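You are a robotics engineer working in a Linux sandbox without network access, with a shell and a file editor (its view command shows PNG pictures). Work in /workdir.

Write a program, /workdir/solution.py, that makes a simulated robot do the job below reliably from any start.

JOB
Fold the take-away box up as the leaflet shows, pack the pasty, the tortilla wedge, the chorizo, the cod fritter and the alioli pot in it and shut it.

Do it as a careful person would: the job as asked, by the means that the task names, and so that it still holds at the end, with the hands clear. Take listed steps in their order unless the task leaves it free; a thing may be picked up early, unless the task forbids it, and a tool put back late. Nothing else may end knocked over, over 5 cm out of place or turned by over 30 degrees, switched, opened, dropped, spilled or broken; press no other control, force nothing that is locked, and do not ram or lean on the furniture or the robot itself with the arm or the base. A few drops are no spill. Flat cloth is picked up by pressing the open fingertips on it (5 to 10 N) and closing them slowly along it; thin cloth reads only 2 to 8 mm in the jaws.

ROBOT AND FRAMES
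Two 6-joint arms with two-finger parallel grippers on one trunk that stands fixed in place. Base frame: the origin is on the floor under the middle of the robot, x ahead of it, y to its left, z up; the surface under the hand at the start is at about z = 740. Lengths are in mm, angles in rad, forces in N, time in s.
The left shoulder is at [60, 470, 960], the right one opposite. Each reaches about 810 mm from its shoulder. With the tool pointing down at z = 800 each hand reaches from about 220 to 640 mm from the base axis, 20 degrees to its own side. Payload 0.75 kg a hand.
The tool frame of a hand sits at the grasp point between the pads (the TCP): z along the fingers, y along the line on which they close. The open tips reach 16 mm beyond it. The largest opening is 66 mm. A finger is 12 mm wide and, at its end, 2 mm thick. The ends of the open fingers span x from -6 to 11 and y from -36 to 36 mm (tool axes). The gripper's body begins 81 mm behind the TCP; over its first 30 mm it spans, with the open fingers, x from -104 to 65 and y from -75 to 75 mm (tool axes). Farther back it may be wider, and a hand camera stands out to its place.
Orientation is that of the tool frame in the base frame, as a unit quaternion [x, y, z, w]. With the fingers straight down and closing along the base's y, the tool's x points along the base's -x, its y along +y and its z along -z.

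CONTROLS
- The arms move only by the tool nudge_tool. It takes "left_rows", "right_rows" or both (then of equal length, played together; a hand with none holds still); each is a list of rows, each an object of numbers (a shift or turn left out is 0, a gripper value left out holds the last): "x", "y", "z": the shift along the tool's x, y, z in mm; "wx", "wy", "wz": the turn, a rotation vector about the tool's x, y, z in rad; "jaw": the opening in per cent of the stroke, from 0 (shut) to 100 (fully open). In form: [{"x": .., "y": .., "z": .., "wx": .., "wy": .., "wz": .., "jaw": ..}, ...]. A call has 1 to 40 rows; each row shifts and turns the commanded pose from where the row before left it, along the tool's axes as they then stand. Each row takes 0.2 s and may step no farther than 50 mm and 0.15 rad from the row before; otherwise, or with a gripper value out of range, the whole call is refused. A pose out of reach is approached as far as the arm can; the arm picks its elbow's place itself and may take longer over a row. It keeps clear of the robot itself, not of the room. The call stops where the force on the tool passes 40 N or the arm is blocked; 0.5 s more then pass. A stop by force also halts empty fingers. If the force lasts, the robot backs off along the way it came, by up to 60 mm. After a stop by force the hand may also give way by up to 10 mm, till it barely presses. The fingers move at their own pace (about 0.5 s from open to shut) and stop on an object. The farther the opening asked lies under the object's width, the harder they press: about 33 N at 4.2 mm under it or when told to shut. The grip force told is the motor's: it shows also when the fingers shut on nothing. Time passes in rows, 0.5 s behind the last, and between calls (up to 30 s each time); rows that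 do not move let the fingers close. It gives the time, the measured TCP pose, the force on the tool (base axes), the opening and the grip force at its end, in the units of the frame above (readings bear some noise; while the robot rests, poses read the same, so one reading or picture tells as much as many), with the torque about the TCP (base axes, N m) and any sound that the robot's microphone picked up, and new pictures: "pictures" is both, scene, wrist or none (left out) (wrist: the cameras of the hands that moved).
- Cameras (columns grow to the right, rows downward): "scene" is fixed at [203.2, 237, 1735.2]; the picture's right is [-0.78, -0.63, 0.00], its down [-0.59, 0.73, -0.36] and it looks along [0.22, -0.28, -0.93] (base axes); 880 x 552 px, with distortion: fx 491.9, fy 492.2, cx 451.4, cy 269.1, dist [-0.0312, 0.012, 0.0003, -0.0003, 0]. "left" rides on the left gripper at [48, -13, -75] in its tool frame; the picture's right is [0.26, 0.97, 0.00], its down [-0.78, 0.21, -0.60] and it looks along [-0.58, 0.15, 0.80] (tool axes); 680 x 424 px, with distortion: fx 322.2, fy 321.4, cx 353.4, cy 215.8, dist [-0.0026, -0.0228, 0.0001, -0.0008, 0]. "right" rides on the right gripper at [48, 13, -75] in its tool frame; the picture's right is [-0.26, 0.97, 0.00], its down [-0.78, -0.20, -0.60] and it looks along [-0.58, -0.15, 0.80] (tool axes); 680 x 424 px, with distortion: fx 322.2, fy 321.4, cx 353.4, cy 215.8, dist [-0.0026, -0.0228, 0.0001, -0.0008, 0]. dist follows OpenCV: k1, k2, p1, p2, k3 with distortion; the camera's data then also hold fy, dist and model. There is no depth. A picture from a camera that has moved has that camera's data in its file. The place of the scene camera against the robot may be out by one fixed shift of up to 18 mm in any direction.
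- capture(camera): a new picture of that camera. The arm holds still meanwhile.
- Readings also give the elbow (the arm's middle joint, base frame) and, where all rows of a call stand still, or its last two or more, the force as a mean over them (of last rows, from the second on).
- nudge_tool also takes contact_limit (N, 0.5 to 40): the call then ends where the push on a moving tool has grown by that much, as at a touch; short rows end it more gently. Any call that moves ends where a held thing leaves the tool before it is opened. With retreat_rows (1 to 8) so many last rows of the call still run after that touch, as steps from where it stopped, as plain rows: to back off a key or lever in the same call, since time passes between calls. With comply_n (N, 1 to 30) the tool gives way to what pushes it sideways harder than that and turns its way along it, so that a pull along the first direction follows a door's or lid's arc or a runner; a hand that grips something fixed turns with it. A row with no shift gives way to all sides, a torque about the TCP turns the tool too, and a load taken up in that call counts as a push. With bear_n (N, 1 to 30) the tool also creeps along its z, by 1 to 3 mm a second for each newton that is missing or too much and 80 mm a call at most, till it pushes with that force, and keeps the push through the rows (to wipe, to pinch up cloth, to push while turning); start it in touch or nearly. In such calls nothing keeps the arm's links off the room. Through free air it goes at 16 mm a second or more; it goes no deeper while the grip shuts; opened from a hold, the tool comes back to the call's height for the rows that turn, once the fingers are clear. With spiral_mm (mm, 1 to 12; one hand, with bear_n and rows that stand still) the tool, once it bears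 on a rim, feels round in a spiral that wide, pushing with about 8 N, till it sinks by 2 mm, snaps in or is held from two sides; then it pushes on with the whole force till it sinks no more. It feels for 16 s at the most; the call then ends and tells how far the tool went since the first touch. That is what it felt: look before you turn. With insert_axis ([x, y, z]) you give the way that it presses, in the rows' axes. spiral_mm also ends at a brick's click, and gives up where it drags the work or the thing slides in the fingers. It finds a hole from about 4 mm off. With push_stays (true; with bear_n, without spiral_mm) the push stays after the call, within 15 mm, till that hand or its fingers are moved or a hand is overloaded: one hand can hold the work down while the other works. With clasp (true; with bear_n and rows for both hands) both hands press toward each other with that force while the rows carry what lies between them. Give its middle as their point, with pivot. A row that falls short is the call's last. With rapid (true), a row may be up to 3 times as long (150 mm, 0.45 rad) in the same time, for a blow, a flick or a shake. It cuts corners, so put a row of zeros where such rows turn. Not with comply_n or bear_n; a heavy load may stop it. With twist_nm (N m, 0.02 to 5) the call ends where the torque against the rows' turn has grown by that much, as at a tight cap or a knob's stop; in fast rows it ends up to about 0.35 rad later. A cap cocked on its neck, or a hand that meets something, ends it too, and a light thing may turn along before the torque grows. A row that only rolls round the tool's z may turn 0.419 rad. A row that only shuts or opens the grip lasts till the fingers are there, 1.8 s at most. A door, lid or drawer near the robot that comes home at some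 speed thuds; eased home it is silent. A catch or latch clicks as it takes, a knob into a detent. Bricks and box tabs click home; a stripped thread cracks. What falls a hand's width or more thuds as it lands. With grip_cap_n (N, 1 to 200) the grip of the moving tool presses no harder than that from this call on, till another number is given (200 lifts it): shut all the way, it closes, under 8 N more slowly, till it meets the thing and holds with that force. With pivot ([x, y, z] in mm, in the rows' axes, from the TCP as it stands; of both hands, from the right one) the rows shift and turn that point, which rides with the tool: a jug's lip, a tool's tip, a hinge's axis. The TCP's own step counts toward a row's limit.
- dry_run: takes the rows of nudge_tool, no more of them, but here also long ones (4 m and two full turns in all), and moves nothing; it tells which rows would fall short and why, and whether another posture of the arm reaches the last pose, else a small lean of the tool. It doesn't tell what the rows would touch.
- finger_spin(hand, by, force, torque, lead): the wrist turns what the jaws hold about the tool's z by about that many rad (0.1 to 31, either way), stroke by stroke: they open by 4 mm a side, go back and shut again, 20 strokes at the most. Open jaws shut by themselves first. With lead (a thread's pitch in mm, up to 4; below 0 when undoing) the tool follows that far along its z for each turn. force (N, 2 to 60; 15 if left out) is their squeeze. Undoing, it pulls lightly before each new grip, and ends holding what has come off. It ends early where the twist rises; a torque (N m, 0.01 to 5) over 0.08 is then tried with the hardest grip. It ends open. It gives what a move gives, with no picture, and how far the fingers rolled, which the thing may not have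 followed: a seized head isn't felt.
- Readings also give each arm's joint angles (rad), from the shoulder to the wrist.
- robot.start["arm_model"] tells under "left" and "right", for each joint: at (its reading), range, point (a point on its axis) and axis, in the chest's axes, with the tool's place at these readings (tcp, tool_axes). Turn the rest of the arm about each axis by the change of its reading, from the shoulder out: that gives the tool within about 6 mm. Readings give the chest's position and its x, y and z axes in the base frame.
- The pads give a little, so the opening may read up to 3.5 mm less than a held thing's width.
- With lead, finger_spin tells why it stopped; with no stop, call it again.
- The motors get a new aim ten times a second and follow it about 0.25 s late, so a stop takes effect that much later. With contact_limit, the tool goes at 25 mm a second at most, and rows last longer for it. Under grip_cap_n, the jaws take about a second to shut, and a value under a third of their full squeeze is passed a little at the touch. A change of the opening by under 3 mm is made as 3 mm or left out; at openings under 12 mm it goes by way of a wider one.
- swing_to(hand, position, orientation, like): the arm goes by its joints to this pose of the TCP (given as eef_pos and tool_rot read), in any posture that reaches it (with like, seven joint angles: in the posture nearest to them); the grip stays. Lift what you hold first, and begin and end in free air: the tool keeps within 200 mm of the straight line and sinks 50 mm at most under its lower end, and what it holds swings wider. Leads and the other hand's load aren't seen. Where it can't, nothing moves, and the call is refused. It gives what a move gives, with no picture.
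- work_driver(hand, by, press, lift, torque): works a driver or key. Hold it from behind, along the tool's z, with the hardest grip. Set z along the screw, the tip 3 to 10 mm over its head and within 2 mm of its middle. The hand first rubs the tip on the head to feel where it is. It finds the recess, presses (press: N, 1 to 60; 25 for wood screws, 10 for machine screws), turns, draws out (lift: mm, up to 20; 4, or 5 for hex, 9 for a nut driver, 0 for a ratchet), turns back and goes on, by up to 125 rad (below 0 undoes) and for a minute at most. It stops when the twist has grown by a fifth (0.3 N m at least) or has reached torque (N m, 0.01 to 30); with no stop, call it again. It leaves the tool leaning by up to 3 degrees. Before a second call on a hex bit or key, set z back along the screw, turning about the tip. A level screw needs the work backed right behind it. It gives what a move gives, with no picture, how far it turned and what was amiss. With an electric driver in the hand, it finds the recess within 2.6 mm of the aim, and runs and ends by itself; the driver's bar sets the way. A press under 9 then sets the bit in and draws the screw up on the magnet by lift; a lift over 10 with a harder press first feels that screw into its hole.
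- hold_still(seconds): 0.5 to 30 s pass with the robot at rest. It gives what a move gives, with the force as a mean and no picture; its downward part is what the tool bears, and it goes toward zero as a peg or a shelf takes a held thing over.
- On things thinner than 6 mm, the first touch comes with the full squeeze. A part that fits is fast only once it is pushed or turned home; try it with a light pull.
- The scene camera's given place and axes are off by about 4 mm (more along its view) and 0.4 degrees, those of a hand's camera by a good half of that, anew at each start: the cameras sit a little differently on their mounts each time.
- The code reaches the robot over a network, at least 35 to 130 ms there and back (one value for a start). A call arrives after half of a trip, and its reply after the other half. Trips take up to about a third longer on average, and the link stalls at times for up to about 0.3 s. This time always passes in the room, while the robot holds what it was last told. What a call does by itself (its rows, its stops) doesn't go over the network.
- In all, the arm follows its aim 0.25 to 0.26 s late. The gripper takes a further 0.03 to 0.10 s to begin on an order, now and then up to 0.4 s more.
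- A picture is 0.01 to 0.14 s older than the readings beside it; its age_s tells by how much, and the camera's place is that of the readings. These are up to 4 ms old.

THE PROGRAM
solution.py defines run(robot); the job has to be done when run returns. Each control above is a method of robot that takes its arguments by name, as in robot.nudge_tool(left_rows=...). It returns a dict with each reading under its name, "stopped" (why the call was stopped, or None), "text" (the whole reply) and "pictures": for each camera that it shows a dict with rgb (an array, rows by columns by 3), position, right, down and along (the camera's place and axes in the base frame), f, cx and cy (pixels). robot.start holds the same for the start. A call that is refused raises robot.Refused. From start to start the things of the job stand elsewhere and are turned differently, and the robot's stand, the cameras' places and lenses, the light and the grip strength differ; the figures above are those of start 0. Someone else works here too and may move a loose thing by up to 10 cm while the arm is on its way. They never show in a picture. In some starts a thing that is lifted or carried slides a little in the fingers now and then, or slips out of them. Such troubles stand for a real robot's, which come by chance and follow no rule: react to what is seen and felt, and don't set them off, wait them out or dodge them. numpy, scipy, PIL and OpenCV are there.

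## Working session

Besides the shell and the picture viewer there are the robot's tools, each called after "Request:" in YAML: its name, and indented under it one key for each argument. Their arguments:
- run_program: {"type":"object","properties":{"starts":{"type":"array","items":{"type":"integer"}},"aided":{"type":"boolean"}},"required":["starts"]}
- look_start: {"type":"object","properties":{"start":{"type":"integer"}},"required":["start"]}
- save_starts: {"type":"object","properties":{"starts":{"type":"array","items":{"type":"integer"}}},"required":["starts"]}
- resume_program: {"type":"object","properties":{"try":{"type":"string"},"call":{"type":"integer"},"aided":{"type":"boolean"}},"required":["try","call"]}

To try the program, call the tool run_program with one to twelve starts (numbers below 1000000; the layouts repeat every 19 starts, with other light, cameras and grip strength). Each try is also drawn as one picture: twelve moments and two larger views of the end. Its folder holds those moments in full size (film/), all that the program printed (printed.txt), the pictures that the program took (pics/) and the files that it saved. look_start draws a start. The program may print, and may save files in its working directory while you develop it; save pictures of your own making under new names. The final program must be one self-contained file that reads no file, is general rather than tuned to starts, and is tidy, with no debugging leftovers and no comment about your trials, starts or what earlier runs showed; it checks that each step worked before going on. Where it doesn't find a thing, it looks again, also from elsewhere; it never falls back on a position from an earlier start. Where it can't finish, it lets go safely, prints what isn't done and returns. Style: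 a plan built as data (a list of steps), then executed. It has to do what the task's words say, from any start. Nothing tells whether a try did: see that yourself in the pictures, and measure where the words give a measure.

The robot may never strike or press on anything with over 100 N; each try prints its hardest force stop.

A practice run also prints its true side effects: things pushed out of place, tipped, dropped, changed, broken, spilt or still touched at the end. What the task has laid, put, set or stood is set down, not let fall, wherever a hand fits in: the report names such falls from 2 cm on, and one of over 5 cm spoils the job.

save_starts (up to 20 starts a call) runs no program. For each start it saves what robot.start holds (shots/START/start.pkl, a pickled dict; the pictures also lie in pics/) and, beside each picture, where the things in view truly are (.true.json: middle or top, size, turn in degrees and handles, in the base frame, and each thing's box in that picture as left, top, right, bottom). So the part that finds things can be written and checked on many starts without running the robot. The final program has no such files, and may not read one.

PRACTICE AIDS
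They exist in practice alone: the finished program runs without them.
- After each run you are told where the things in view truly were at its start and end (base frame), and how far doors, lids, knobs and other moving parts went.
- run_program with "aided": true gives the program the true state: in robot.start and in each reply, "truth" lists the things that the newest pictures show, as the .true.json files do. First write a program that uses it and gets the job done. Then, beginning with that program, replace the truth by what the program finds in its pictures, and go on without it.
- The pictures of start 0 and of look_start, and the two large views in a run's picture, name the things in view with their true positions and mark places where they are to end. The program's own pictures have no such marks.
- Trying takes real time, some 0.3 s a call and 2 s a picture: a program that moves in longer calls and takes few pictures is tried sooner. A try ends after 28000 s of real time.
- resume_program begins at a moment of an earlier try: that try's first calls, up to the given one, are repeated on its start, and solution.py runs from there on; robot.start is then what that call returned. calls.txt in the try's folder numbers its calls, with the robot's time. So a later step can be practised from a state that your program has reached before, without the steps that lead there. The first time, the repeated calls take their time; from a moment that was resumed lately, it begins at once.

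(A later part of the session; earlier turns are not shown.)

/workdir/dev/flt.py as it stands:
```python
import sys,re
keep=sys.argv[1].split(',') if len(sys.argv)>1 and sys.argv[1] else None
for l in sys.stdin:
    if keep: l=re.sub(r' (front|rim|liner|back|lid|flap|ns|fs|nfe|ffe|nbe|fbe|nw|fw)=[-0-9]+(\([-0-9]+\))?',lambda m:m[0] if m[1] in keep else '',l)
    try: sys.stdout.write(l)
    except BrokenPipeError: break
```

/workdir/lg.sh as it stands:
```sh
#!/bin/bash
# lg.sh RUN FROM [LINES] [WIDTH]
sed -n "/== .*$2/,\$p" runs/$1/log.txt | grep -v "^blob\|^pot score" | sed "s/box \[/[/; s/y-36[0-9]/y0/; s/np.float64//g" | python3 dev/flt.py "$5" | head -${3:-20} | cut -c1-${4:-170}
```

Request:
run_program:
  starts: [9,10,13,20,21,22,24,31,35,38]
  aided: true

```text
start 9: the program ran to its end; ended at 1162 s after 414 calls; force stops 0; side effects: none; picture: runs/085_start9/film.png
truly, at the start (base frame, mm): take-away box middle [500.0, 295.0, 741.0], turned 180.0 degrees; pasty middle [378.0, -205.0, 754.0], turned -86.0 degrees; take-away box inside top [500.0, 293.0, 743.0], turned 180.0 degrees; tortilla wedge middle [440.0, -205.0, 757.0], turned -90.0 degrees; chorizo middle [502.0, -205.0, 756.0], turned -96.0 degrees; cod fritter middle [560.0, -205.0, 758.0], turned -82.0 degrees; alioli pot middle [622.0, -205.0, 759.0], turned -90.0 degrees; black order tray middle [500.0, -205.0, 746.0], turned -90.0 degrees; take-away box right back ear middle [380.0, 169.0, 741.0], turned to 0.0 degrees (shut 90.0, open 0.0); take-away box right lid wing middle [389.0, 45.0, 741.0], turned to 0.0 degrees (shut 90.0, open 0.0); take-away box lid flap middle [500.0, -68.0, 741.0], turned to 0.0 degrees (shut 90.0, open 0.0); take-away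 box lid middle [500.0, 48.0, 741.0], turned to 0.0 degrees (shut 90.0, open 0.0); take-away box back wall middle [500.0, 169.0, 741.0], turned to -0.0 degrees (shut 90.0, open 0.0); take-away box right side middle [379.0, 295.0, 741.0], turned to 0.0 degrees (shut 90.0, open 0.0); take-away box left lid wing middle [611.0, 45.0, 741.0], turned to 0.0 degrees (shut 90.0, open 0.0); take-away box left back ear middle [620.0, 169.0, 741.0], turned to 0.0 degrees (shut 90.0, open 0.0)
truly, at the end (base frame, mm): take-away box lid middle [376.0, 25.0, 789.0], turned to 92.8 degrees (shut 90.0, open 0.0); take-away box back wall middle [379.0, 120.0, 766.0], turned to 87.4 degrees (shut 90.0, open 0.0); take-away box left lid wing middle [286.0, 24.0, 770.0], turned to 95.6 degrees (shut 90.0, open 0.0); take-away box left side middle [279.0, 20.0, 766.0], turned to 89.4 degrees (shut 90.0, open 0.0); take-away box right lid wing middle [467.0, 19.0, 770.0], turned to 94.3 degrees (shut 90.0, open 0.0); take-away box right side middle [473.0, 15.0, 766.0], turned to 89.4 degrees (shut 90.0, open 0.0); take-away box wall top middle [373.0, -81.0, 790.0], turned to 81.3 degrees (shut 90.0, open 0.0); black order tray middle [499.0, -205.0, 746.0], turned -90.0 degrees; take-away box lid flap middle [373.0, -73.0, 769.0], turned to 86.9 degrees (shut 90.0, open 0.0); take-away box inner wall middle [373.0, -77.0, 767.0], turned to 97.8 degrees (shut 90.0, open 0.0); burger press plunger middle [660.0, -620.0, 1042.0], slid to -0.0 (shut 0.0, open 85.0); take-away box front wall middle [373.0, -84.0, 766.0], turned to 89.5 degrees (shut 90.0, open 0.0)
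truly, parts that move: take-away box right back ear turns from 90 (shut) to 0 (open) degrees: 0 at the start, -7.6 to 154.8 on the way, 89.4 at the end; take-away box right lid wing turns from 90 (shut) to 0 (open) degrees: 0 at the start, 0 to 159.7 on the way, 94.3 at the end; take-away box lid flap turns from 90 (shut) to 0 (open) degrees: 0 at the start, -9.9 to 136.1 on the way, 86.9 at the end; take-away box lid turns from 90 (shut) to 0 (open) degrees: 0 at the start, 0 to 92.8 on the way, 92.8 at the end; take-away box back wall turns from 90 (shut) to 0 (open) degrees: -0 at the start, -1.1 to 90.5 on the way, 87.4 at the end; take-away box right side turns from 90 (shut) to 0 (open) degrees: 0 at the start, 0 to 139.5 on the way, 89.4 at the end; take-away box left lid wing turns from 90 (shut) to 0 (open) degrees: 0 at the start, 0 to 162.3 on the way, 95.6 at the end; take-away box left back ear turns from 90 (shut) to 0 (open) degrees: 0 at the start, -8.7 to 146.5 on the way, 89.4 at the end
ALL DONE
real 1980 s

start 10: the program ran to its end; ended at 1163 s after 412 calls; force stops 0; side effects: none; picture: runs/085_start10/film.png
truly, at the start (base frame, mm): take-away box middle [499.0, 334.0, 741.0], turned 171.0 degrees; pasty middle [328.0, -205.0, 754.0], turned -86.0 degrees; take-away box inside top [499.0, 332.0, 743.0], turned 171.0 degrees; tortilla wedge middle [390.0, -205.0, 757.0], turned -90.0 degrees; chorizo middle [452.0, -205.0, 756.0], turned -96.0 degrees; cod fritter middle [510.0, -205.0, 758.0], turned -82.0 degrees; alioli pot middle [572.0, -205.0, 759.0], turned -90.0 degrees; take-away box right lid wing middle [350.0, 105.0, 741.0], turned to 0.0 degrees (shut 90.0, open 0.0); black order tray middle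 [450.0, -205.0, 746.0], turned -90.0 degrees; take-away box lid middle [460.0, 91.0, 741.0], turned to 0.0 degrees (shut 90.0, open 0.0); take-away box lid flap middle [441.0, -24.0, 741.0], turned to 0.0 degrees (shut 90.0, open 0.0); take-away box right back ear middle [360.0, 230.0, 741.0], turned to 0.0 degrees (shut 90.0, open 0.0); take-away box back wall middle [479.0, 210.0, 741.0], turned to -0.0 degrees (shut 90.0, open 0.0); take-away box left lid wing middle [569.0, 70.0, 741.0], turned to 0.0 degrees (shut 90.0, open 0.0); burger press plunger middle [610.0, -620.0, 1042.0], slid to -0.0 (shut 0.0, open 85.0); take-away box right side middle [380.0, 353.0, 741.0], turned to 0.0 degrees (shut 90.0, open 0.0)
truly, at the end (base frame, mm): take-away box middle [376.0, 11.0, 741.0], turned -2.0 degrees; take-away box inside top [377.0, 13.0, 743.0], turned -2.0 degrees; take-away box back wall middle [381.0, 114.0, 766.0], turned to 87.4 degrees (shut 90.0, open 0.0); take-away box lid middle [377.0, 18.0, 789.0], turned to 93.1 degrees (shut 90.0, open 0.0); take-away box left lid wing middle [286.0, 19.0, 770.0], turned to 94.1 degrees (shut 90.0, open 0.0); take-away box left side middle [280.0, 15.0, 766.0], turned to 89.5 degrees (shut 90.0, open 0.0); burger press plunger middle [610.0, -620.0, 1042.0], slid to -0.0 (shut 0.0, open 85.0); take-away box right lid wing middle [468.0, 11.0, 770.0], turned to 93.0 degrees (shut 90.0, open 0.0); take-away box right side middle [473.0, 7.0, 766.0], turned to 89.5 degrees (shut 90.0, open 0.0); black order tray middle [449.0, -205.0, 746.0], turned -90.0 degrees; take-away box wall top middle [373.0, -87.0, 790.0], turned to 82.1 degrees (shut 90.0, open 0.0); take-away box lid flap middle [373.0, -79.0, 768.0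], turned to 86.6 degrees (shut 90.0, open 0.0); take-away box inner wall middle [373.0, -84.0, 767.0], turned to 96.9 degrees (shut 90.0, open 0.0); take-away box front wall middle [372.0, -91.0, 766.0], turned to 89.5 degrees (shut 90.0, open 0.0); mince ball middle [585.0, -789.0, 893.0], turned -90.0 degrees; fork drawer middle [419.0, -803.0, 736.0], slid to 0.0 (shut 0.0, open 352.0)
truly, parts that move: take-away box right lid wing turns from 90 (shut) to 0 (open) degrees: 0 at the start, 0 to 157.9 on the way, 93 at the end; take-away box lid turns from 90 (shut) to 0 (open) degrees: 0 at the start, 0 to 93.1 on the way, 93.1 at the end; take-away box lid flap turns from 90 (shut) to 0 (open) degrees: 0 at the start, -11.2 to 135.1 on the way, 86.6 at the end; take-away box right back ear turns from 90 (shut) to 0 (open) degrees: 0 at the start, -7.2 to 154.8 on the way, 89.4 at the end; take-away box back wall turns from 90 (shut) to 0 (open) degrees: -0 at the start, -0.7 to 90.5 on the way, 87.4 at the end; take-away box left lid wing turns from 90 (shut) to 0 (open) degrees: 0 at the start, 0 to 159.9 on the way, 94.1 at the end; burger press plunger slides from 0 (shut) to 85 (open) mm: -0 at the start, -0 to -0 on the way, -0 at the end; take-away box right side turns from 90 (shut) to 0 (open) degrees: 0 at the start, 0 to 139.4 on the way, 89.5 at the end
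ALL DONE
real 1999 s

start 13: the program ran to its end; ended at 1210 s after 432 calls; force stops 1, the hardest at 40 N; side effects: none; picture: runs/085_start13/film.png
truly, at the start (base frame, mm): take-away box middle [492.0, 364.0, 741.0], turned -175.0 degrees; pasty middle [328.0, -155.0, 754.0], turned -86.0 degrees; take-away box inside top [492.0, 362.0, 743.0], turned -175.0 degrees; tortilla wedge middle [390.0, -155.0, 757.0], turned -90.0 degrees; chorizo middle [452.0, -155.0, 756.0], turned -96.0 degrees; cod fritter middle [510.0, -155.0, 758.0], turned -82.0 degrees; alioli pot middle [572.0, -155.0, 759.0], turned -90.0 degrees; take-away box right lid wing middle [402.0, 106.0, 741.0], turned to 0.0 degrees (shut 90.0, open 0.0); take-away box right back ear middle [382.0, 229.0, 741.0], turned to 0.0 degrees (shut 90.0, open 0.0); take-away box lid middle [512.0, 118.0, 741.0], turned to 0.0 degrees (shut 90.0, open 0.0); take-away box back wall middle [502.0, 238.0, 741.0], turned to -0.0 degrees (shut 90.0, open 0.0); black order tray middle [450.0, -155.0, 746.0], turned -90.0 degrees; take-away box right side middle [371.0, 354.0, 741.0], turned to 0.0 degrees (shut 90.0, open 0.0); take-away box lid flap middle [522.0, 3.0, 741.0], turned to 0.0 degrees (shut 90.0, open 0.0); take-away box left lid wing middle [623.0, 124.0, 741.0], turned to 0.0 degrees (shut 90.0, open 0.0); take-away box left back ear middle [622.0, 249.0, 741.0], turned to 0.0 degrees (shut 90.0, open 0.0)
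truly, at the end (base frame, mm): take-away box inside top [374.0, 22.0, 743.0], turned -2.0 degrees; take-away box back wall middle [378.0, 122.0, 766.0], turned to 88.1 degrees (shut 90.0, open 0.0); take-away box lid middle [375.0, 27.0, 786.0], turned to 93.7 degrees (shut 90.0, open 0.0); take-away box left lid wing middle [284.0, 27.0, 767.0], turned to 94.2 degrees (shut 90.0, open 0.0); take-away box left side middle [278.0, 23.0, 766.0], turned to 89.5 degrees (shut 90.0, open 0.0); take-away box right lid wing middle [465.0, 21.0, 767.0], turned to 95.2 degrees (shut 90.0, open 0.0); take-away box right side middle [471.0, 17.0, 766.0], turned to 89.5 degrees (shut 90.0, open 0.0); take-away box wall top middle [371.0, -78.0, 790.0], turned to 81.6 degrees (shut 90.0, open 0.0); take-away box lid flap middle [371.0, -70.0, 764.0], turned to 86.1 degrees (shut 90.0, open 0.0); take-away box inner wall middle [371.0, -75.0, 767.0], turned to 97.5 degrees (shut 90.0, open 0.0); take-away box front wall middle [371.0, -82.0, 766.0], turned to 89.5 degrees (shut 90.0, open 0.0); black order tray middle [449.0, -155.0, 746.0], turned -90.0 degrees; mince ball middle [585.0, -739.0, 893.0], turned -90.0 degrees; fork drawer middle [420.0, -753.0, 736.0], slid to 0.0 (shut 0.0, open 352.0); side plate middle [605.0, -765.0, 874.0], turned -90.0 degrees
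truly, parts that move: take-away box right lid wing turns from 90 (shut) to 0 (open) degrees: 0 at the start, 0 to 161.7 on the way, 95.2 at the end; take-away box right back ear turns from 90 (shut) to 0 (open) degrees: 0 at the start, -7 to 148.6 on the way, 90.4 at the end; take-away box lid turns from 90 (shut) to 0 (open) degrees: 0 at the start, 0 to 93.7 on the way, 93.7 at the end; take-away box back wall turns from 90 (shut) to 0 (open) degrees: -0 at the start, -0.1 to 90.5 on the way, 88.1 at the end; take-away box right side turns from 90 (shut) to 0 (open) degrees: 0 at the start, 0 to 139.2 on the way, 89.5 at the end; take-away box lid flap turns from 90 (shut) to 0 (open) degrees: 0 at the start, -11.5 to 123.4 on the way, 86.1 at the end; take-away box left lid wing turns from 90 (shut) to 0 (open) degrees: 0 at the start, -0.1 to 159.9 on the way, 94.2 at the end; take-away box left back ear turns from 90 (shut) to 0 (open) degrees: 0 at the start, -7.8 to 143.1 on the way, 90.4 at the end
fold up the near side | stopped in row 9 (left hand): the force on the tool passed its;
ALL DONE
real 2088 s

start 20: the program ran to its end; ended at 1181 s after 421 calls; force stops 0; side effects: none; picture: runs/085_start20/film.png
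truly, at the start (base frame, mm): take-away box middle [506.0, 265.0, 741.0], turned 179.0 degrees; pasty middle [378.0, -255.0, 754.0], turned -86.0 degrees; take-away box inside top [506.0, 263.0, 743.0], turned 179.0 degrees; tortilla wedge middle [440.0, -255.0, 757.0], turned -90.0 degrees; chorizo middle [502.0, -255.0, 756.0], turned -96.0 degrees; cod fritter middle [560.0, -255.0, 758.0], turned -82.0 degrees; alioli pot middle [622.0, -255.0, 759.0], turned -90.0 degrees; take-away box right back ear middle [383.0, 142.0, 741.0], turned to 0.0 degrees (shut 90.0, open 0.0); take-away box right lid wing middle [391.0, 17.0, 741.0], turned to 0.0 degrees (shut 90.0, open 0.0); fork drawer middle [469.0, -853.0, 736.0], slid to 0.0 (shut 0.0, open 352.0); take-away box right side middle [385.0, 267.0, 741.0], turned to 0.0 degrees (shut 90.0, open 0.0); take-away box back wall middle [504.0, 139.0, 741.0], turned to -0.0 degrees (shut 90.0, open 0.0); take-away box lid middle [502.0, 19.0, 741.0], turned to 0.0 degrees (shut 90.0, open 0.0); mince ball middle [635.0, -839.0, 893.0], turned -90.0 degrees; burger press plunger middle [660.0, -670.0, 1042.0], slid to -0.0 (shut 0.0, open 85.0); take-away box lid flap middle [500.0, -97.0, 741.0], turned to 0.0 degrees (shut 90.0, open 0.0)
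truly, at the end (base frame, mm): take-away box inside top [382.0, 19.0, 743.0], turned -2.0 degrees; take-away box back wall middle [386.0, 119.0, 766.0], turned to 89.4 degrees (shut 90.0, open 0.0); take-away box lid middle [383.0, 22.0, 786.0], turned to 92.6 degrees (shut 90.0, open 0.0); take-away box left lid wing middle [292.0, 23.0, 767.0], turned to 94.4 degrees (shut 90.0, open 0.0); black order tray middle [500.0, -255.0, 746.0], turned -90.0 degrees; take-away box left side middle [286.0, 20.0, 766.0], turned to 89.4 degrees (shut 90.0, open 0.0); take-away box right lid wing middle [473.0, 17.0, 767.0], turned to 94.8 degrees (shut 90.0, open 0.0); take-away box right side middle [479.0, 14.0, 766.0], turned to 89.4 degrees (shut 90.0, open 0.0); take-away box wall top middle [379.0, -82.0, 790.0], turned to 84.5 degrees (shut 90.0, open 0.0); take-away box inner wall middle [379.0, -78.0, 767.0], turned to 94.6 degrees (shut 90.0, open 0.0); take-away box lid flap middle [379.0, -74.0, 763.0], turned to 87.5 degrees (shut 90.0, open 0.0); take-away box front wall middle [379.0, -85.0, 766.0], turned to 89.4 degrees (shut 90.0, open 0.0); burger press plunger middle [660.0, -670.0, 1042.0], slid to -0.0 (shut 0.0, open 85.0)
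truly, parts that move: take-away box right back ear turns from 90 (shut) to 0 (open) degrees: 0 at the start, -7.2 to 155.5 on the way, 89.5 at the end; take-away box right lid wing turns from 90 (shut) to 0 (open) degrees: 0 at the start, 0 to 159.2 on the way, 94.8 at the end; fork drawer slides from 0 (shut) to 352 (open) mm: 0 at the start, 0 to 0 on the way, 0 at the end; take-away box right side turns from 90 (shut) to 0 (open) degrees: 0 at the start, 0 to 139.3 on the way, 89.4 at the end; take-away box back wall turns from 90 (shut) to 0 (open) degrees: -0 at the start, -0.2 to 90.5 on the way, 89.4 at the end; take-away box lid turns from 90 (shut) to 0 (open) degrees: 0 at the start, 0 to 92.6 on the way, 92.6 at the end; burger press plunger slides from 0 (shut) to 85 (open) mm: -0 at the start, -0 to -0 on the way, -0 at the end; take-away box lid flap turns from 90 (shut) to 0 (open) degrees: 0 at the start, -9.2 to 136.5 on the way, 87.5 at the end
ALL DONE
real 1975 s

start 21: the program ran to its end; ended at 1142 s after 407 calls; force stops 0; side effects: none; picture: runs/085_start21/film.png
truly, at the start (base frame, mm): take-away box middle [540.0, 314.0, 741.0], turned 167.0 degrees; pasty middle [378.0, -205.0, 754.0], turned -86.0 degrees; take-away box inside top [539.0, 313.0, 743.0], turned 167.0 degrees; tortilla wedge middle [440.0, -205.0, 757.0], turned -90.0 degrees; chorizo middle [502.0, -205.0, 756.0], turned -96.0 degrees; cod fritter middle [560.0, -205.0, 758.0], turned -82.0 degrees; alioli pot middle [622.0, -205.0, 759.0], turned -90.0 degrees; take-away box right lid wing middle [375.0, 96.0, 741.0], turned to 0.0 degrees (shut 90.0, open 0.0); black order tray middle [500.0, -205.0, 746.0], turned -90.0 degrees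; take-away box right back ear middle [394.0, 220.0, 741.0], turned to 0.0 degrees (shut 90.0, open 0.0); take-away box lid middle [484.0, 74.0, 741.0], turned to 0.0 degrees (shut 90.0, open 0.0); take-away box lid flap middle [457.0, -39.0, 741.0], turned to 0.0 degrees (shut 90.0, open 0.0); take-away box back wall middle [511.0, 192.0, 741.0], turned to -0.0 degrees (shut 90.0, open 0.0); take-away box left lid wing middle [591.0, 46.0, 741.0], turned to 0.0 degrees (shut 90.0, open 0.0); take-away box right side middle [422.0, 342.0, 741.0], turned to 0.0 degrees (shut 90.0, open 0.0); take-away box left back ear middle [628.0, 165.0, 741.0], turned to 0.0 degrees (shut 90.0, open 0.0)
truly, at the end (base frame, mm): take-away box middle [379.0, 16.0, 741.0], turned -2.0 degrees; take-away box inside top [379.0, 18.0, 743.0], turned -2.0 degrees; take-away box back wall middle [382.0, 119.0, 766.0], turned to 87.4 degrees (shut 90.0, open 0.0); take-away box lid middle [379.0, 23.0, 788.0], turned to 93.3 degrees (shut 90.0, open 0.0); take-away box left lid wing middle [288.0, 23.0, 769.0], turned to 94.4 degrees (shut 90.0, open 0.0); take-away box left side middle [282.0, 19.0, 766.0], turned to 89.5 degrees (shut 90.0, open 0.0); take-away box right lid wing middle [469.0, 17.0, 769.0], turned to 95.1 degrees (shut 90.0, open 0.0); take-away box right side middle [475.0, 13.0, 766.0], turned to 89.5 degrees (shut 90.0, open 0.0); take-away box wall top middle [376.0, -82.0, 790.0], turned to 82.3 degrees (shut 90.0, open 0.0); black order tray middle [500.0, -205.0, 746.0], turned -90.0 degrees; take-away box lid flap middle [376.0, -74.0, 767.0], turned to 86.5 degrees (shut 90.0, open 0.0); take-away box inner wall middle [376.0, -79.0, 767.0], turned to 96.8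 degrees (shut 90.0, open 0.0); take-away box front wall middle [375.0, -86.0, 766.0], turned to 89.5 degrees (shut 90.0, open 0.0)
truly, parts that move: take-away box right lid wing turns from 90 (shut) to 0 (open) degrees: 0 at the start, -0.1 to 161.3 on the way, 95.1 at the end; take-away box right back ear turns from 90 (shut) to 0 (open) degrees: 0 at the start, -7.8 to 154.4 on the way, 89.4 at the end; take-away box lid turns from 90 (shut) to 0 (open) degrees: 0 at the start, 0 to 93.3 on the way, 93.3 at the end; take-away box lid flap turns from 90 (shut) to 0 (open) degrees: 0 at the start, -9.2 to 136.1 on the way, 86.5 at the end; take-away box back wall turns from 90 (shut) to 0 (open) degrees: -0 at the start, -0.2 to 90.5 on the way, 87.4 at the end; take-away box left lid wing turns from 90 (shut) to 0 (open) degrees: 0 at the start, -0.1 to 160.1 on the way, 94.4 at the end; take-away box right side turns from 90 (shut) to 0 (open) degrees: 0 at the start, 0 to 139.6 on the way, 89.5 at the end; take-away box left back ear turns from 90 (shut) to 0 (open) degrees: 0 at the start, -0.9 to 146.6 on the way, 89.4 at the end
ALL DONE
real 1993 s

start 22: the program ran to its end; ended at 1190 s after 426 calls; force stops 0; side effects: none; picture: runs/085_start22/film.png
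truly, at the start (base frame, mm): take-away box middle [505.0, 277.0, 741.0], turned 177.0 degrees; pasty middle [378.0, -255.0, 754.0], turned -86.0 degrees; take-away box inside top [505.0, 275.0, 743.0], turned 177.0 degrees; tortilla wedge middle [440.0, -255.0, 757.0], turned -90.0 degrees; chorizo middle [502.0, -255.0, 756.0], turned -96.0 degrees; cod fritter middle [560.0, -255.0, 758.0], turned -82.0 degrees; alioli pot middle [622.0, -255.0, 759.0], turned -90.0 degrees; black order tray middle [500.0, -255.0, 746.0], turned -90.0 degrees; take-away box right lid wing middle [383.0, 33.0, 741.0], turned to 0.0 degrees (shut 90.0, open 0.0); take-away box right back ear middle [379.0, 157.0, 741.0], turned to 0.0 degrees (shut 90.0, open 0.0); take-away box lid flap middle [489.0, -85.0, 741.0], turned to 0.0 degrees (shut 90.0, open 0.0); take-away box lid middle [494.0, 31.0, 741.0], turned to 0.0 degrees (shut 90.0, open 0.0); take-away box back wall middle [499.0, 151.0, 741.0], turned to -0.0 degrees (shut 90.0, open 0.0); take-away box right side middle [384.0, 282.0, 741.0], turned to 0.0 degrees (shut 90.0, open 0.0); take-away box left lid wing middle [604.0, 23.0, 741.0], turned to 0.0 degrees (shut 90.0, open 0.0); take-away box left back ear middle [620.0, 146.0, 741.0], turned to 0.0 degrees (shut 90.0, open 0.0)
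truly, at the end (base frame, mm): take-away box middle [375.0, 12.0, 741.0], turned -3.0 degrees; take-away box inside top [376.0, 14.0, 743.0], turned -3.0 degrees; take-away box back wall middle [381.0, 114.0, 766.0], turned to 88.7 degrees (shut 90.0, open 0.0); take-away box lid middle [376.0, 18.0, 786.0], turned to 93.2 degrees (shut 90.0, open 0.0); black order tray middle [501.0, -255.0, 746.0], turned -90.0 degrees; take-away box left lid wing middle [285.0, 20.0, 767.0], turned to 94.6 degrees (shut 90.0, open 0.0); take-away box left side middle [279.0, 17.0, 766.0], turned to 89.4 degrees (shut 90.0, open 0.0); take-away box right lid wing middle [467.0, 10.0, 767.0], turned to 91.8 degrees (shut 90.0, open 0.0); take-away box right side middle [472.0, 7.0, 766.0], turned to 89.4 degrees (shut 90.0, open 0.0); take-away box wall top middle [370.0, -87.0, 790.0], turned to 84.4 degrees (shut 90.0, open 0.0); take-away box inner wall middle [370.0, -83.0, 767.0], turned to 94.7 degrees (shut 90.0, open 0.0); take-away box lid flap middle [370.0, -79.0, 763.0], turned to 86.8 degrees (shut 90.0, open 0.0); take-away box front wall middle [370.0, -90.0, 766.0], turned to 89.4 degrees (shut 90.0, open 0.0); burger press plunger middle [660.0, -670.0, 1042.0], slid to -0.0 (shut 0.0, open 85.0)
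truly, parts that move: take-away box right lid wing turns from 90 (shut) to 0 (open) degrees: 0 at the start, 0 to 155 on the way, 91.8 at the end; take-away box right back ear turns from 90 (shut) to 0 (open) degrees: 0 at the start, -8.7 to 154.7 on the way, 89.5 at the end; take-away box lid flap turns from 90 (shut) to 0 (open) degrees: 0 at the start, -10.3 to 136.4 on the way, 86.8 at the end; take-away box lid turns from 90 (shut) to 0 (open) degrees: 0 at the start, 0 to 93.2 on the way, 93.2 at the end; take-away box back wall turns from 90 (shut) to 0 (open) degrees: -0 at the start, -0.2 to 90.5 on the way, 88.7 at the end; take-away box right side turns from 90 (shut) to 0 (open) degrees: 0 at the start, 0 to 140.1 on the way, 89.4 at the end; take-away box left lid wing turns from 90 (shut) to 0 (open) degrees: 0 at the start, 0 to 159.9 on the way, 94.6 at the end; take-away box left back ear turns from 90 (shut) to 0 (open) degrees: 0 at the start, -8.7 to 144.4 on the way, 89.5 at the end
pack the alioli pot | the alioli pot is no longer there;
ALL DONE
real 2088 s

start 24: the program ran to its end; ended at 1168 s after 413 calls; force stops 0; side effects: none; picture: runs/085_start24/film.png
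truly, at the start (base frame, mm): take-away box middle [429.0, 267.0, 741.0], turned -179.0 degrees; pasty middle [278.0, -255.0, 754.0], turned -86.0 degrees; take-away box inside top [429.0, 265.0, 743.0], turned -179.0 degrees; tortilla wedge middle [340.0, -255.0, 757.0], turned -90.0 degrees; chorizo middle [402.0, -255.0, 756.0], turned -96.0 degrees; cod fritter middle [460.0, -255.0, 758.0], turned -82.0 degrees; alioli pot middle [522.0, -255.0, 759.0], turned -90.0 degrees; take-away box right back ear middle [311.0, 139.0, 741.0], turned to 0.0 degrees (shut 90.0, open 0.0); take-away box back wall middle [431.0, 141.0, 741.0], turned to -0.0 degrees (shut 90.0, open 0.0); take-away box right lid wing middle [323.0, 15.0, 741.0], turned to 0.0 degrees (shut 90.0, open 0.0); black order tray middle [400.0, -255.0, 746.0], turned -90.0 degrees; take-away box right side middle [308.0, 265.0, 741.0], turned to 0.0 degrees (shut 90.0, open 0.0); take-away box lid middle [434.0, 21.0, 741.0], turned to 0.0 degrees (shut 90.0, open 0.0); take-away box lid flap middle [436.0, -95.0, 741.0], turned to 0.0 degrees (shut 90.0, open 0.0); take-away box left back ear middle [552.0, 144.0, 741.0], turned to 0.0 degrees (shut 90.0, open 0.0); take-away box left lid wing middle [544.0, 19.0, 741.0], turned to 0.0 degrees (shut 90.0, open 0.0)
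truly, at the end (base frame, mm): take-away box lid middle [379.0, 25.0, 791.0], turned to 91.8 degrees (shut 90.0, open 0.0); take-away box back wall middle [383.0, 120.0, 766.0], turned to 87.3 degrees (shut 90.0, open 0.0); black order tray middle [397.0, -255.0, 746.0], turned -90.0 degrees; take-away box left lid wing middle [289.0, 25.0, 772.0], turned to 95.2 degrees (shut 90.0, open 0.0); burger press plunger middle [560.0, -670.0, 1042.0], slid to -0.0 (shut 0.0, open 85.0); take-away box left side middle [282.0, 22.0, 766.0], turned to 89.4 degrees (shut 90.0, open 0.0); take-away box right lid wing middle [470.0, 18.0, 772.0], turned to 92.8 degrees (shut 90.0, open 0.0); take-away box right side middle [475.0, 14.0, 766.0], turned to 89.4 degrees (shut 90.0, open 0.0); take-away box wall top middle [375.0, -81.0, 790.0], turned to 81.3 degrees (shut 90.0, open 0.0); take-away box lid flap middle [375.0, -73.0, 773.0], turned to 87.7 degrees (shut 90.0, open 0.0); take-away box inner wall middle [375.0, -77.0, 767.0], turned to 97.8 degrees (shut 90.0, open 0.0); take-away box front wall middle [374.0, -84.0, 766.0], turned to 89.5 degrees (shut 90.0, open 0.0); box leaflet middle [672.0, 129.0, 873.0], turned -91.0 degrees
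truly, parts that move: take-away box right back ear turns from 90 (shut) to 0 (open) degrees: 0 at the start, -8.2 to 154.9 on the way, 89.4 at the end; take-away box back wall turns from 90 (shut) to 0 (open) degrees: -0 at the start, -0.2 to 90.5 on the way, 87.3 at the end; take-away box right lid wing turns from 90 (shut) to 0 (open) degrees: 0 at the start, -0.2 to 156.7 on the way, 92.8 at the end; take-away box right side turns from 90 (shut) to 0 (open) degrees: 0 at the start, 0 to 139.8 on the way, 89.4 at the end; take-away box lid turns from 90 (shut) to 0 (open) degrees: 0 at the start, 0 to 91.8 on the way, 91.8 at the end; take-away box lid flap turns from 90 (shut) to 0 (open) degrees: 0 at the start, -10.2 to 136.1 on the way, 87.7 at the end; take-away box left back ear turns from 90 (shut) to 0 (open) degrees: 0 at the start, -1 to 147.5 on the way, 89.4 at the end; take-away box left lid wing turns from 90 (shut) to 0 (open) degrees: 0 at the start, 0 to 161 on the way, 95.2 at the end
ALL DONE
real 1958 s

start 31: the program ran to its end; ended at 1156 s after 403 calls; force stops 0; side effects: none; picture: runs/085_start31/film.png
truly, at the start (base frame, mm): take-away box middle [494.0, 290.0, 741.0], turned 179.0 degrees; pasty middle [328.0, -255.0, 754.0], turned -86.0 degrees; take-away box inside top [494.0, 288.0, 743.0], turned 179.0 degrees; tortilla wedge middle [390.0, -255.0, 757.0], turned -90.0 degrees; chorizo middle [452.0, -255.0, 756.0], turned -96.0 degrees; cod fritter middle [510.0, -255.0, 758.0], turned -82.0 degrees; alioli pot middle [572.0, -255.0, 759.0], turned -90.0 degrees; take-away box right lid wing middle [379.0, 42.0, 741.0], turned to 0.0 degrees (shut 90.0, open 0.0); take-away box right back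 ear middle [371.0, 167.0, 741.0], turned to 0.0 degrees (shut 90.0, open 0.0); take-away box lid middle [490.0, 44.0, 741.0], turned to 0.0 degrees (shut 90.0, open 0.0); black order tray middle [450.0, -255.0, 746.0], turned -90.0 degrees; take-away box back wall middle [492.0, 164.0, 741.0], turned to -0.0 degrees (shut 90.0, open 0.0); take-away box lid flap middle [488.0, -72.0, 741.0], turned to 0.0 degrees (shut 90.0, open 0.0); take-away box right side middle [373.0, 292.0, 741.0], turned to 0.0 degrees (shut 90.0, open 0.0); take-away box left lid wing middle [601.0, 39.0, 741.0], turned to 0.0 degrees (shut 90.0, open 0.0); take-away box left back ear middle [612.0, 163.0, 741.0], turned to 0.0 degrees (shut 90.0, open 0.0)
truly, at the end (base frame, mm): take-away box middle [369.0, 13.0, 741.0], turned -2.0 degrees; take-away box inside top [369.0, 15.0, 743.0], turned -2.0 degrees; take-away box lid middle [370.0, 20.0, 790.0], turned to 92.5 degrees (shut 90.0, open 0.0); take-away box back wall middle [373.0, 115.0, 766.0], turned to 87.3 degrees (shut 90.0, open 0.0); black order tray middle [449.0, -255.0, 746.0], turned -90.0 degrees; take-away box left lid wing middle [278.0, 20.0, 771.0], turned to 90.5 degrees (shut 90.0, open 0.0); take-away box left side middle [273.0, 17.0, 766.0], turned to 89.5 degrees (shut 90.0, open 0.0); take-away box right lid wing middle [461.0, 13.0, 771.0], turned to 90.2 degrees (shut 90.0, open 0.0); take-away box right side middle [466.0, 9.0, 766.0], turned to 89.5 degrees (shut 90.0, open 0.0); take-away box wall top middle [365.0, -86.0, 790.0], turned to 81.3 degrees (shut 90.0, open 0.0); take-away box lid flap middle [366.0, -77.0, 770.0], turned to 87.1 degrees (shut 90.0, open 0.0); take-away box inner wall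 middle [365.0, -82.0, 767.0], turned to 97.7 degrees (shut 90.0, open 0.0); take-away box front wall middle [365.0, -89.0, 766.0], turned to 89.5 degrees (shut 90.0, open 0.0)
truly, parts that move: take-away box right lid wing turns from 90 (shut) to 0 (open) degrees: 0 at the start, 0 to 157.1 on the way, 90.2 at the end; take-away box right back ear turns from 90 (shut) to 0 (open) degrees: 0 at the start, -7 to 147.9 on the way, 89.4 at the end; take-away box lid turns from 90 (shut) to 0 (open) degrees: 0 at the start, 0 to 92.5 on the way, 92.5 at the end; take-away box back wall turns from 90 (shut) to 0 (open) degrees: -0 at the start, -0.2 to 90.5 on the way, 87.3 at the end; take-away box lid flap turns from 90 (shut) to 0 (open) degrees: 0 at the start, -9.2 to 135.6 on the way, 87.1 at the end; take-away box right side turns from 90 (shut) to 0 (open) degrees: 0 at the start, 0 to 139.2 on the way, 89.5 at the end; take-away box left lid wing turns from 90 (shut) to 0 (open) degrees: 0 at the start, 0 to 158.3 on the way, 90.5 at the end; take-away box left back ear turns from 90 (shut) to 0 (open) degrees: 0 at the start, -1 to 143.5 on the way, 89.4 at the end
ALL DONE
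real 1930 s

start 35: the program ran to its end; ended at 1186 s after 421 calls; force stops 0; side effects: none; picture: runs/085_start35/film.png
truly, at the start (base frame, mm): take-away box middle [420.0, 213.0, 741.0], turned 169.0 degrees; pasty middle [278.0, -305.0, 754.0], turned -86.0 degrees; take-away box inside top [419.0, 212.0, 743.0], turned 169.0 degrees; tortilla wedge middle [340.0, -305.0, 757.0], turned -90.0 degrees; chorizo middle [402.0, -305.0, 756.0], turned -96.0 degrees; cod fritter middle [460.0, -305.0, 758.0], turned -82.0 degrees; alioli pot middle [522.0, -305.0, 759.0], turned -90.0 degrees; take-away box back wall middle [396.0, 90.0, 741.0], turned to -0.0 degrees (shut 90.0, open 0.0); take-away box right back ear middle [278.0, 113.0, 741.0], turned to 0.0 degrees (shut 90.0, open 0.0); take-away box lid middle [374.0, -29.0, 741.0], turned to 0.0 degrees (shut 90.0, open 0.0); take-away box right lid wing middle [265.0, -11.0, 741.0], turned to 0.0 degrees (shut 90.0, open 0.0); black order tray middle [400.0, -305.0, 746.0], turned -90.0 degrees; take-away box right side middle [301.0, 236.0, 741.0], turned to 0.0 degrees (shut 90.0, open 0.0); take-away box left back ear middle [515.0, 68.0, 741.0], turned to 0.0 degrees (shut 90.0, open 0.0); take-away box left lid wing middle [483.0, -52.0, 741.0], turned to 0.0 degrees (shut 90.0, open 0.0); burger press plunger middle [560.0, -720.0, 1042.0], slid to -0.0 (shut 0.0, open 85.0)
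truly, at the end (base frame, mm): black order tray middle [400.0, -305.0, 746.0], turned -90.0 degrees; take-away box back wall middle [383.0, 115.0, 766.0], turned to 87.4 degrees (shut 90.0, open 0.0); take-away box lid middle [378.0, 20.0, 789.0], turned to 92.9 degrees (shut 90.0, open 0.0); take-away box left lid wing middle [288.0, 21.0, 770.0], turned to 95.3 degrees (shut 90.0, open 0.0); take-away box left side middle [281.0, 17.0, 766.0], turned to 89.4 degrees (shut 90.0, open 0.0); take-away box right lid wing middle [468.0, 12.0, 770.0], turned to 94.9 degrees (shut 90.0, open 0.0); take-away box right side middle [475.0, 8.0, 766.0], turned to 89.4 degrees (shut 90.0, open 0.0); take-away box wall top middle [373.0, -86.0, 790.0], turned to 82.7 degrees (shut 90.0, open 0.0); take-away box lid flap middle [374.0, -78.0, 769.0], turned to 86.8 degrees (shut 90.0, open 0.0); take-away box inner wall middle [373.0, -82.0, 767.0], turned to 96.4 degrees (shut 90.0, open 0.0); burger press plunger middle [560.0, -720.0, 1042.0], slid to -0.0 (shut 0.0, open 85.0); take-away box front wall middle [373.0, -89.0, 766.0], turned to 89.4 degrees (shut 90.0, open 0.0); box leaflet middle [673.0, 43.0, 873.0], turned -94.0 degrees
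truly, parts that move: take-away box back wall turns from 90 (shut) to 0 (open) degrees: -0 at the start, -0.5 to 90.5 on the way, 87.4 at the end; take-away box right back ear turns from 90 (shut) to 0 (open) degrees: 0 at the start, -8.5 to 154.9 on the way, 89.4 at the end; take-away box lid turns from 90 (shut) to 0 (open) degrees: 0 at the start, 0 to 92.9 on the way, 92.9 at the end; take-away box right lid wing turns from 90 (shut) to 0 (open) degrees: 0 at the start, 0 to 160.9 on the way, 94.9 at the end; take-away box right side turns from 90 (shut) to 0 (open) degrees: 0 at the start, 0 to 140 on the way, 89.4 at the end; take-away box left back ear turns from 90 (shut) to 0 (open) degrees: 0 at the start, -1 to 146.3 on the way, 89.4 at the end; take-away box left lid wing turns from 90 (shut) to 0 (open) degrees: 0 at the start, 0 to 161.4 on the way, 95.3 at the end; burger press plunger slides from 0 (shut) to 85 (open) mm: -0 at the start, -0 to -0 on the way, -0 at the end
ALL DONE
real 2066 s

start 38: the program ran to its end; ended at 1222 s after 442 calls; force stops 1, the hardest at 40 N; side effects: none; picture: runs/085_start38/film.png
truly, at the start (base frame, mm): take-away box middle [458.0, 229.0, 741.0], turned 180.0 degrees; pasty middle [328.0, -305.0, 754.0], turned -86.0 degrees; take-away box inside top [458.0, 227.0, 743.0], turned 180.0 degrees; tortilla wedge middle [390.0, -305.0, 757.0], turned -90.0 degrees; chorizo middle [452.0, -305.0, 756.0], turned -96.0 degrees; cod fritter middle [510.0, -305.0, 758.0], turned -82.0 degrees; alioli pot middle [572.0, -305.0, 759.0], turned -90.0 degrees; black order tray middle [450.0, -305.0, 746.0], turned -90.0 degrees; take-away box right lid wing middle [347.0, -20.0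, 741.0], turned to 0.0 degrees (shut 90.0, open 0.0); take-away box right back ear middle [338.0, 104.0, 741.0], turned to 0.0 degrees (shut 90.0, open 0.0); take-away box lid middle [458.0, -17.0, 741.0], turned to 0.0 degrees (shut 90.0, open 0.0); take-away box back wall middle [458.0, 103.0, 741.0], turned to -0.0 degrees (shut 90.0, open 0.0); take-away box lid flap middle [458.0, -133.0, 741.0], turned to 0.0 degrees (shut 90.0, open 0.0); take-away box right side middle [338.0, 229.0, 741.0], turned to 0.0 degrees (shut 90.0, open 0.0); take-away box left lid wing middle [569.0, -21.0, 741.0], turned to 0.0 degrees (shut 90.0, open 0.0); take-away box left back ear middle [578.0, 104.0, 741.0], turned to 0.0 degrees (shut 90.0, open 0.0)
truly, at the end (base frame, mm): take-away box middle [378.0, 17.0, 741.0], turned -2.0 degrees; take-away box inside top [378.0, 19.0, 743.0], turned -2.0 degrees; black order tray middle [455.0, -305.0, 746.0], turned -90.0 degrees; take-away box back wall middle [382.0, 119.0, 766.0], turned to 90.0 degrees (shut 90.0, open 0.0); take-away box lid middle [378.0, 22.0, 786.0], turned to 91.9 degrees (shut 90.0, open 0.0); take-away box left lid wing middle [288.0, 23.0, 767.0], turned to 95.5 degrees (shut 90.0, open 0.0); take-away box left side middle [281.0, 21.0, 766.0], turned to 89.4 degrees (shut 90.0, open 0.0); take-away box right lid wing middle [468.0, 16.0, 767.0], turned to 95.9 degrees (shut 90.0, open 0.0); take-away box right side middle [474.0, 14.0, 766.0], turned to 89.4 degrees (shut 90.0, open 0.0); take-away box wall top middle [374.0, -81.0, 790.0], turned to 85.9 degrees (shut 90.0, open 0.0); take-away box inner wall middle [374.0, -77.0, 766.0], turned to 93.2 degrees (shut 90.0, open 0.0); take-away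 box lid flap middle [374.0, -74.0, 764.0], turned to 88.4 degrees (shut 90.0, open 0.0); take-away box front wall middle [374.0, -85.0, 766.0], turned to 89.4 degrees (shut 90.0, open 0.0); box leaflet middle [738.0, 71.0, 873.0], turned -93.0 degrees
truly, parts that move: take-away box right lid wing turns from 90 (shut) to 0 (open) degrees: 0 at the start, -0.4 to 162.2 on the way, 95.9 at the end; take-away box right back ear turns from 90 (shut) to 0 (open) degrees: 0 at the start, -8.1 to 151.1 on the way, 89.6 at the end; take-away box lid turns from 90 (shut) to 0 (open) degrees: 0 at the start, 0 to 91.9 on the way, 91.9 at the end; take-away box back wall turns from 90 (shut) to 0 (open) degrees: -0 at the start, -0.1 to 90.5 on the way, 90 at the end; take-away box lid flap turns from 90 (shut) to 0 (open) degrees: 0 at the start, -9.7 to 136 on the way, 88.4 at the end; take-away box right side turns from 90 (shut) to 0 (open) degrees: 0 at the start, 0 to 139.8 on the way, 89.4 at the end; take-away box left lid wing turns from 90 (shut) to 0 (open) degrees: 0 at the start, 0 to 161.5 on the way, 95.5 at the end; take-away box left back ear turns from 90 (shut) to 0 (open) degrees: 0 at the start, -1 to 145.4 on the way, 89.6 at the end
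take hold of the flap | stopped in row 5 (left hand): the force on the tool passed its;
ALL DONE
real 2088 s
```

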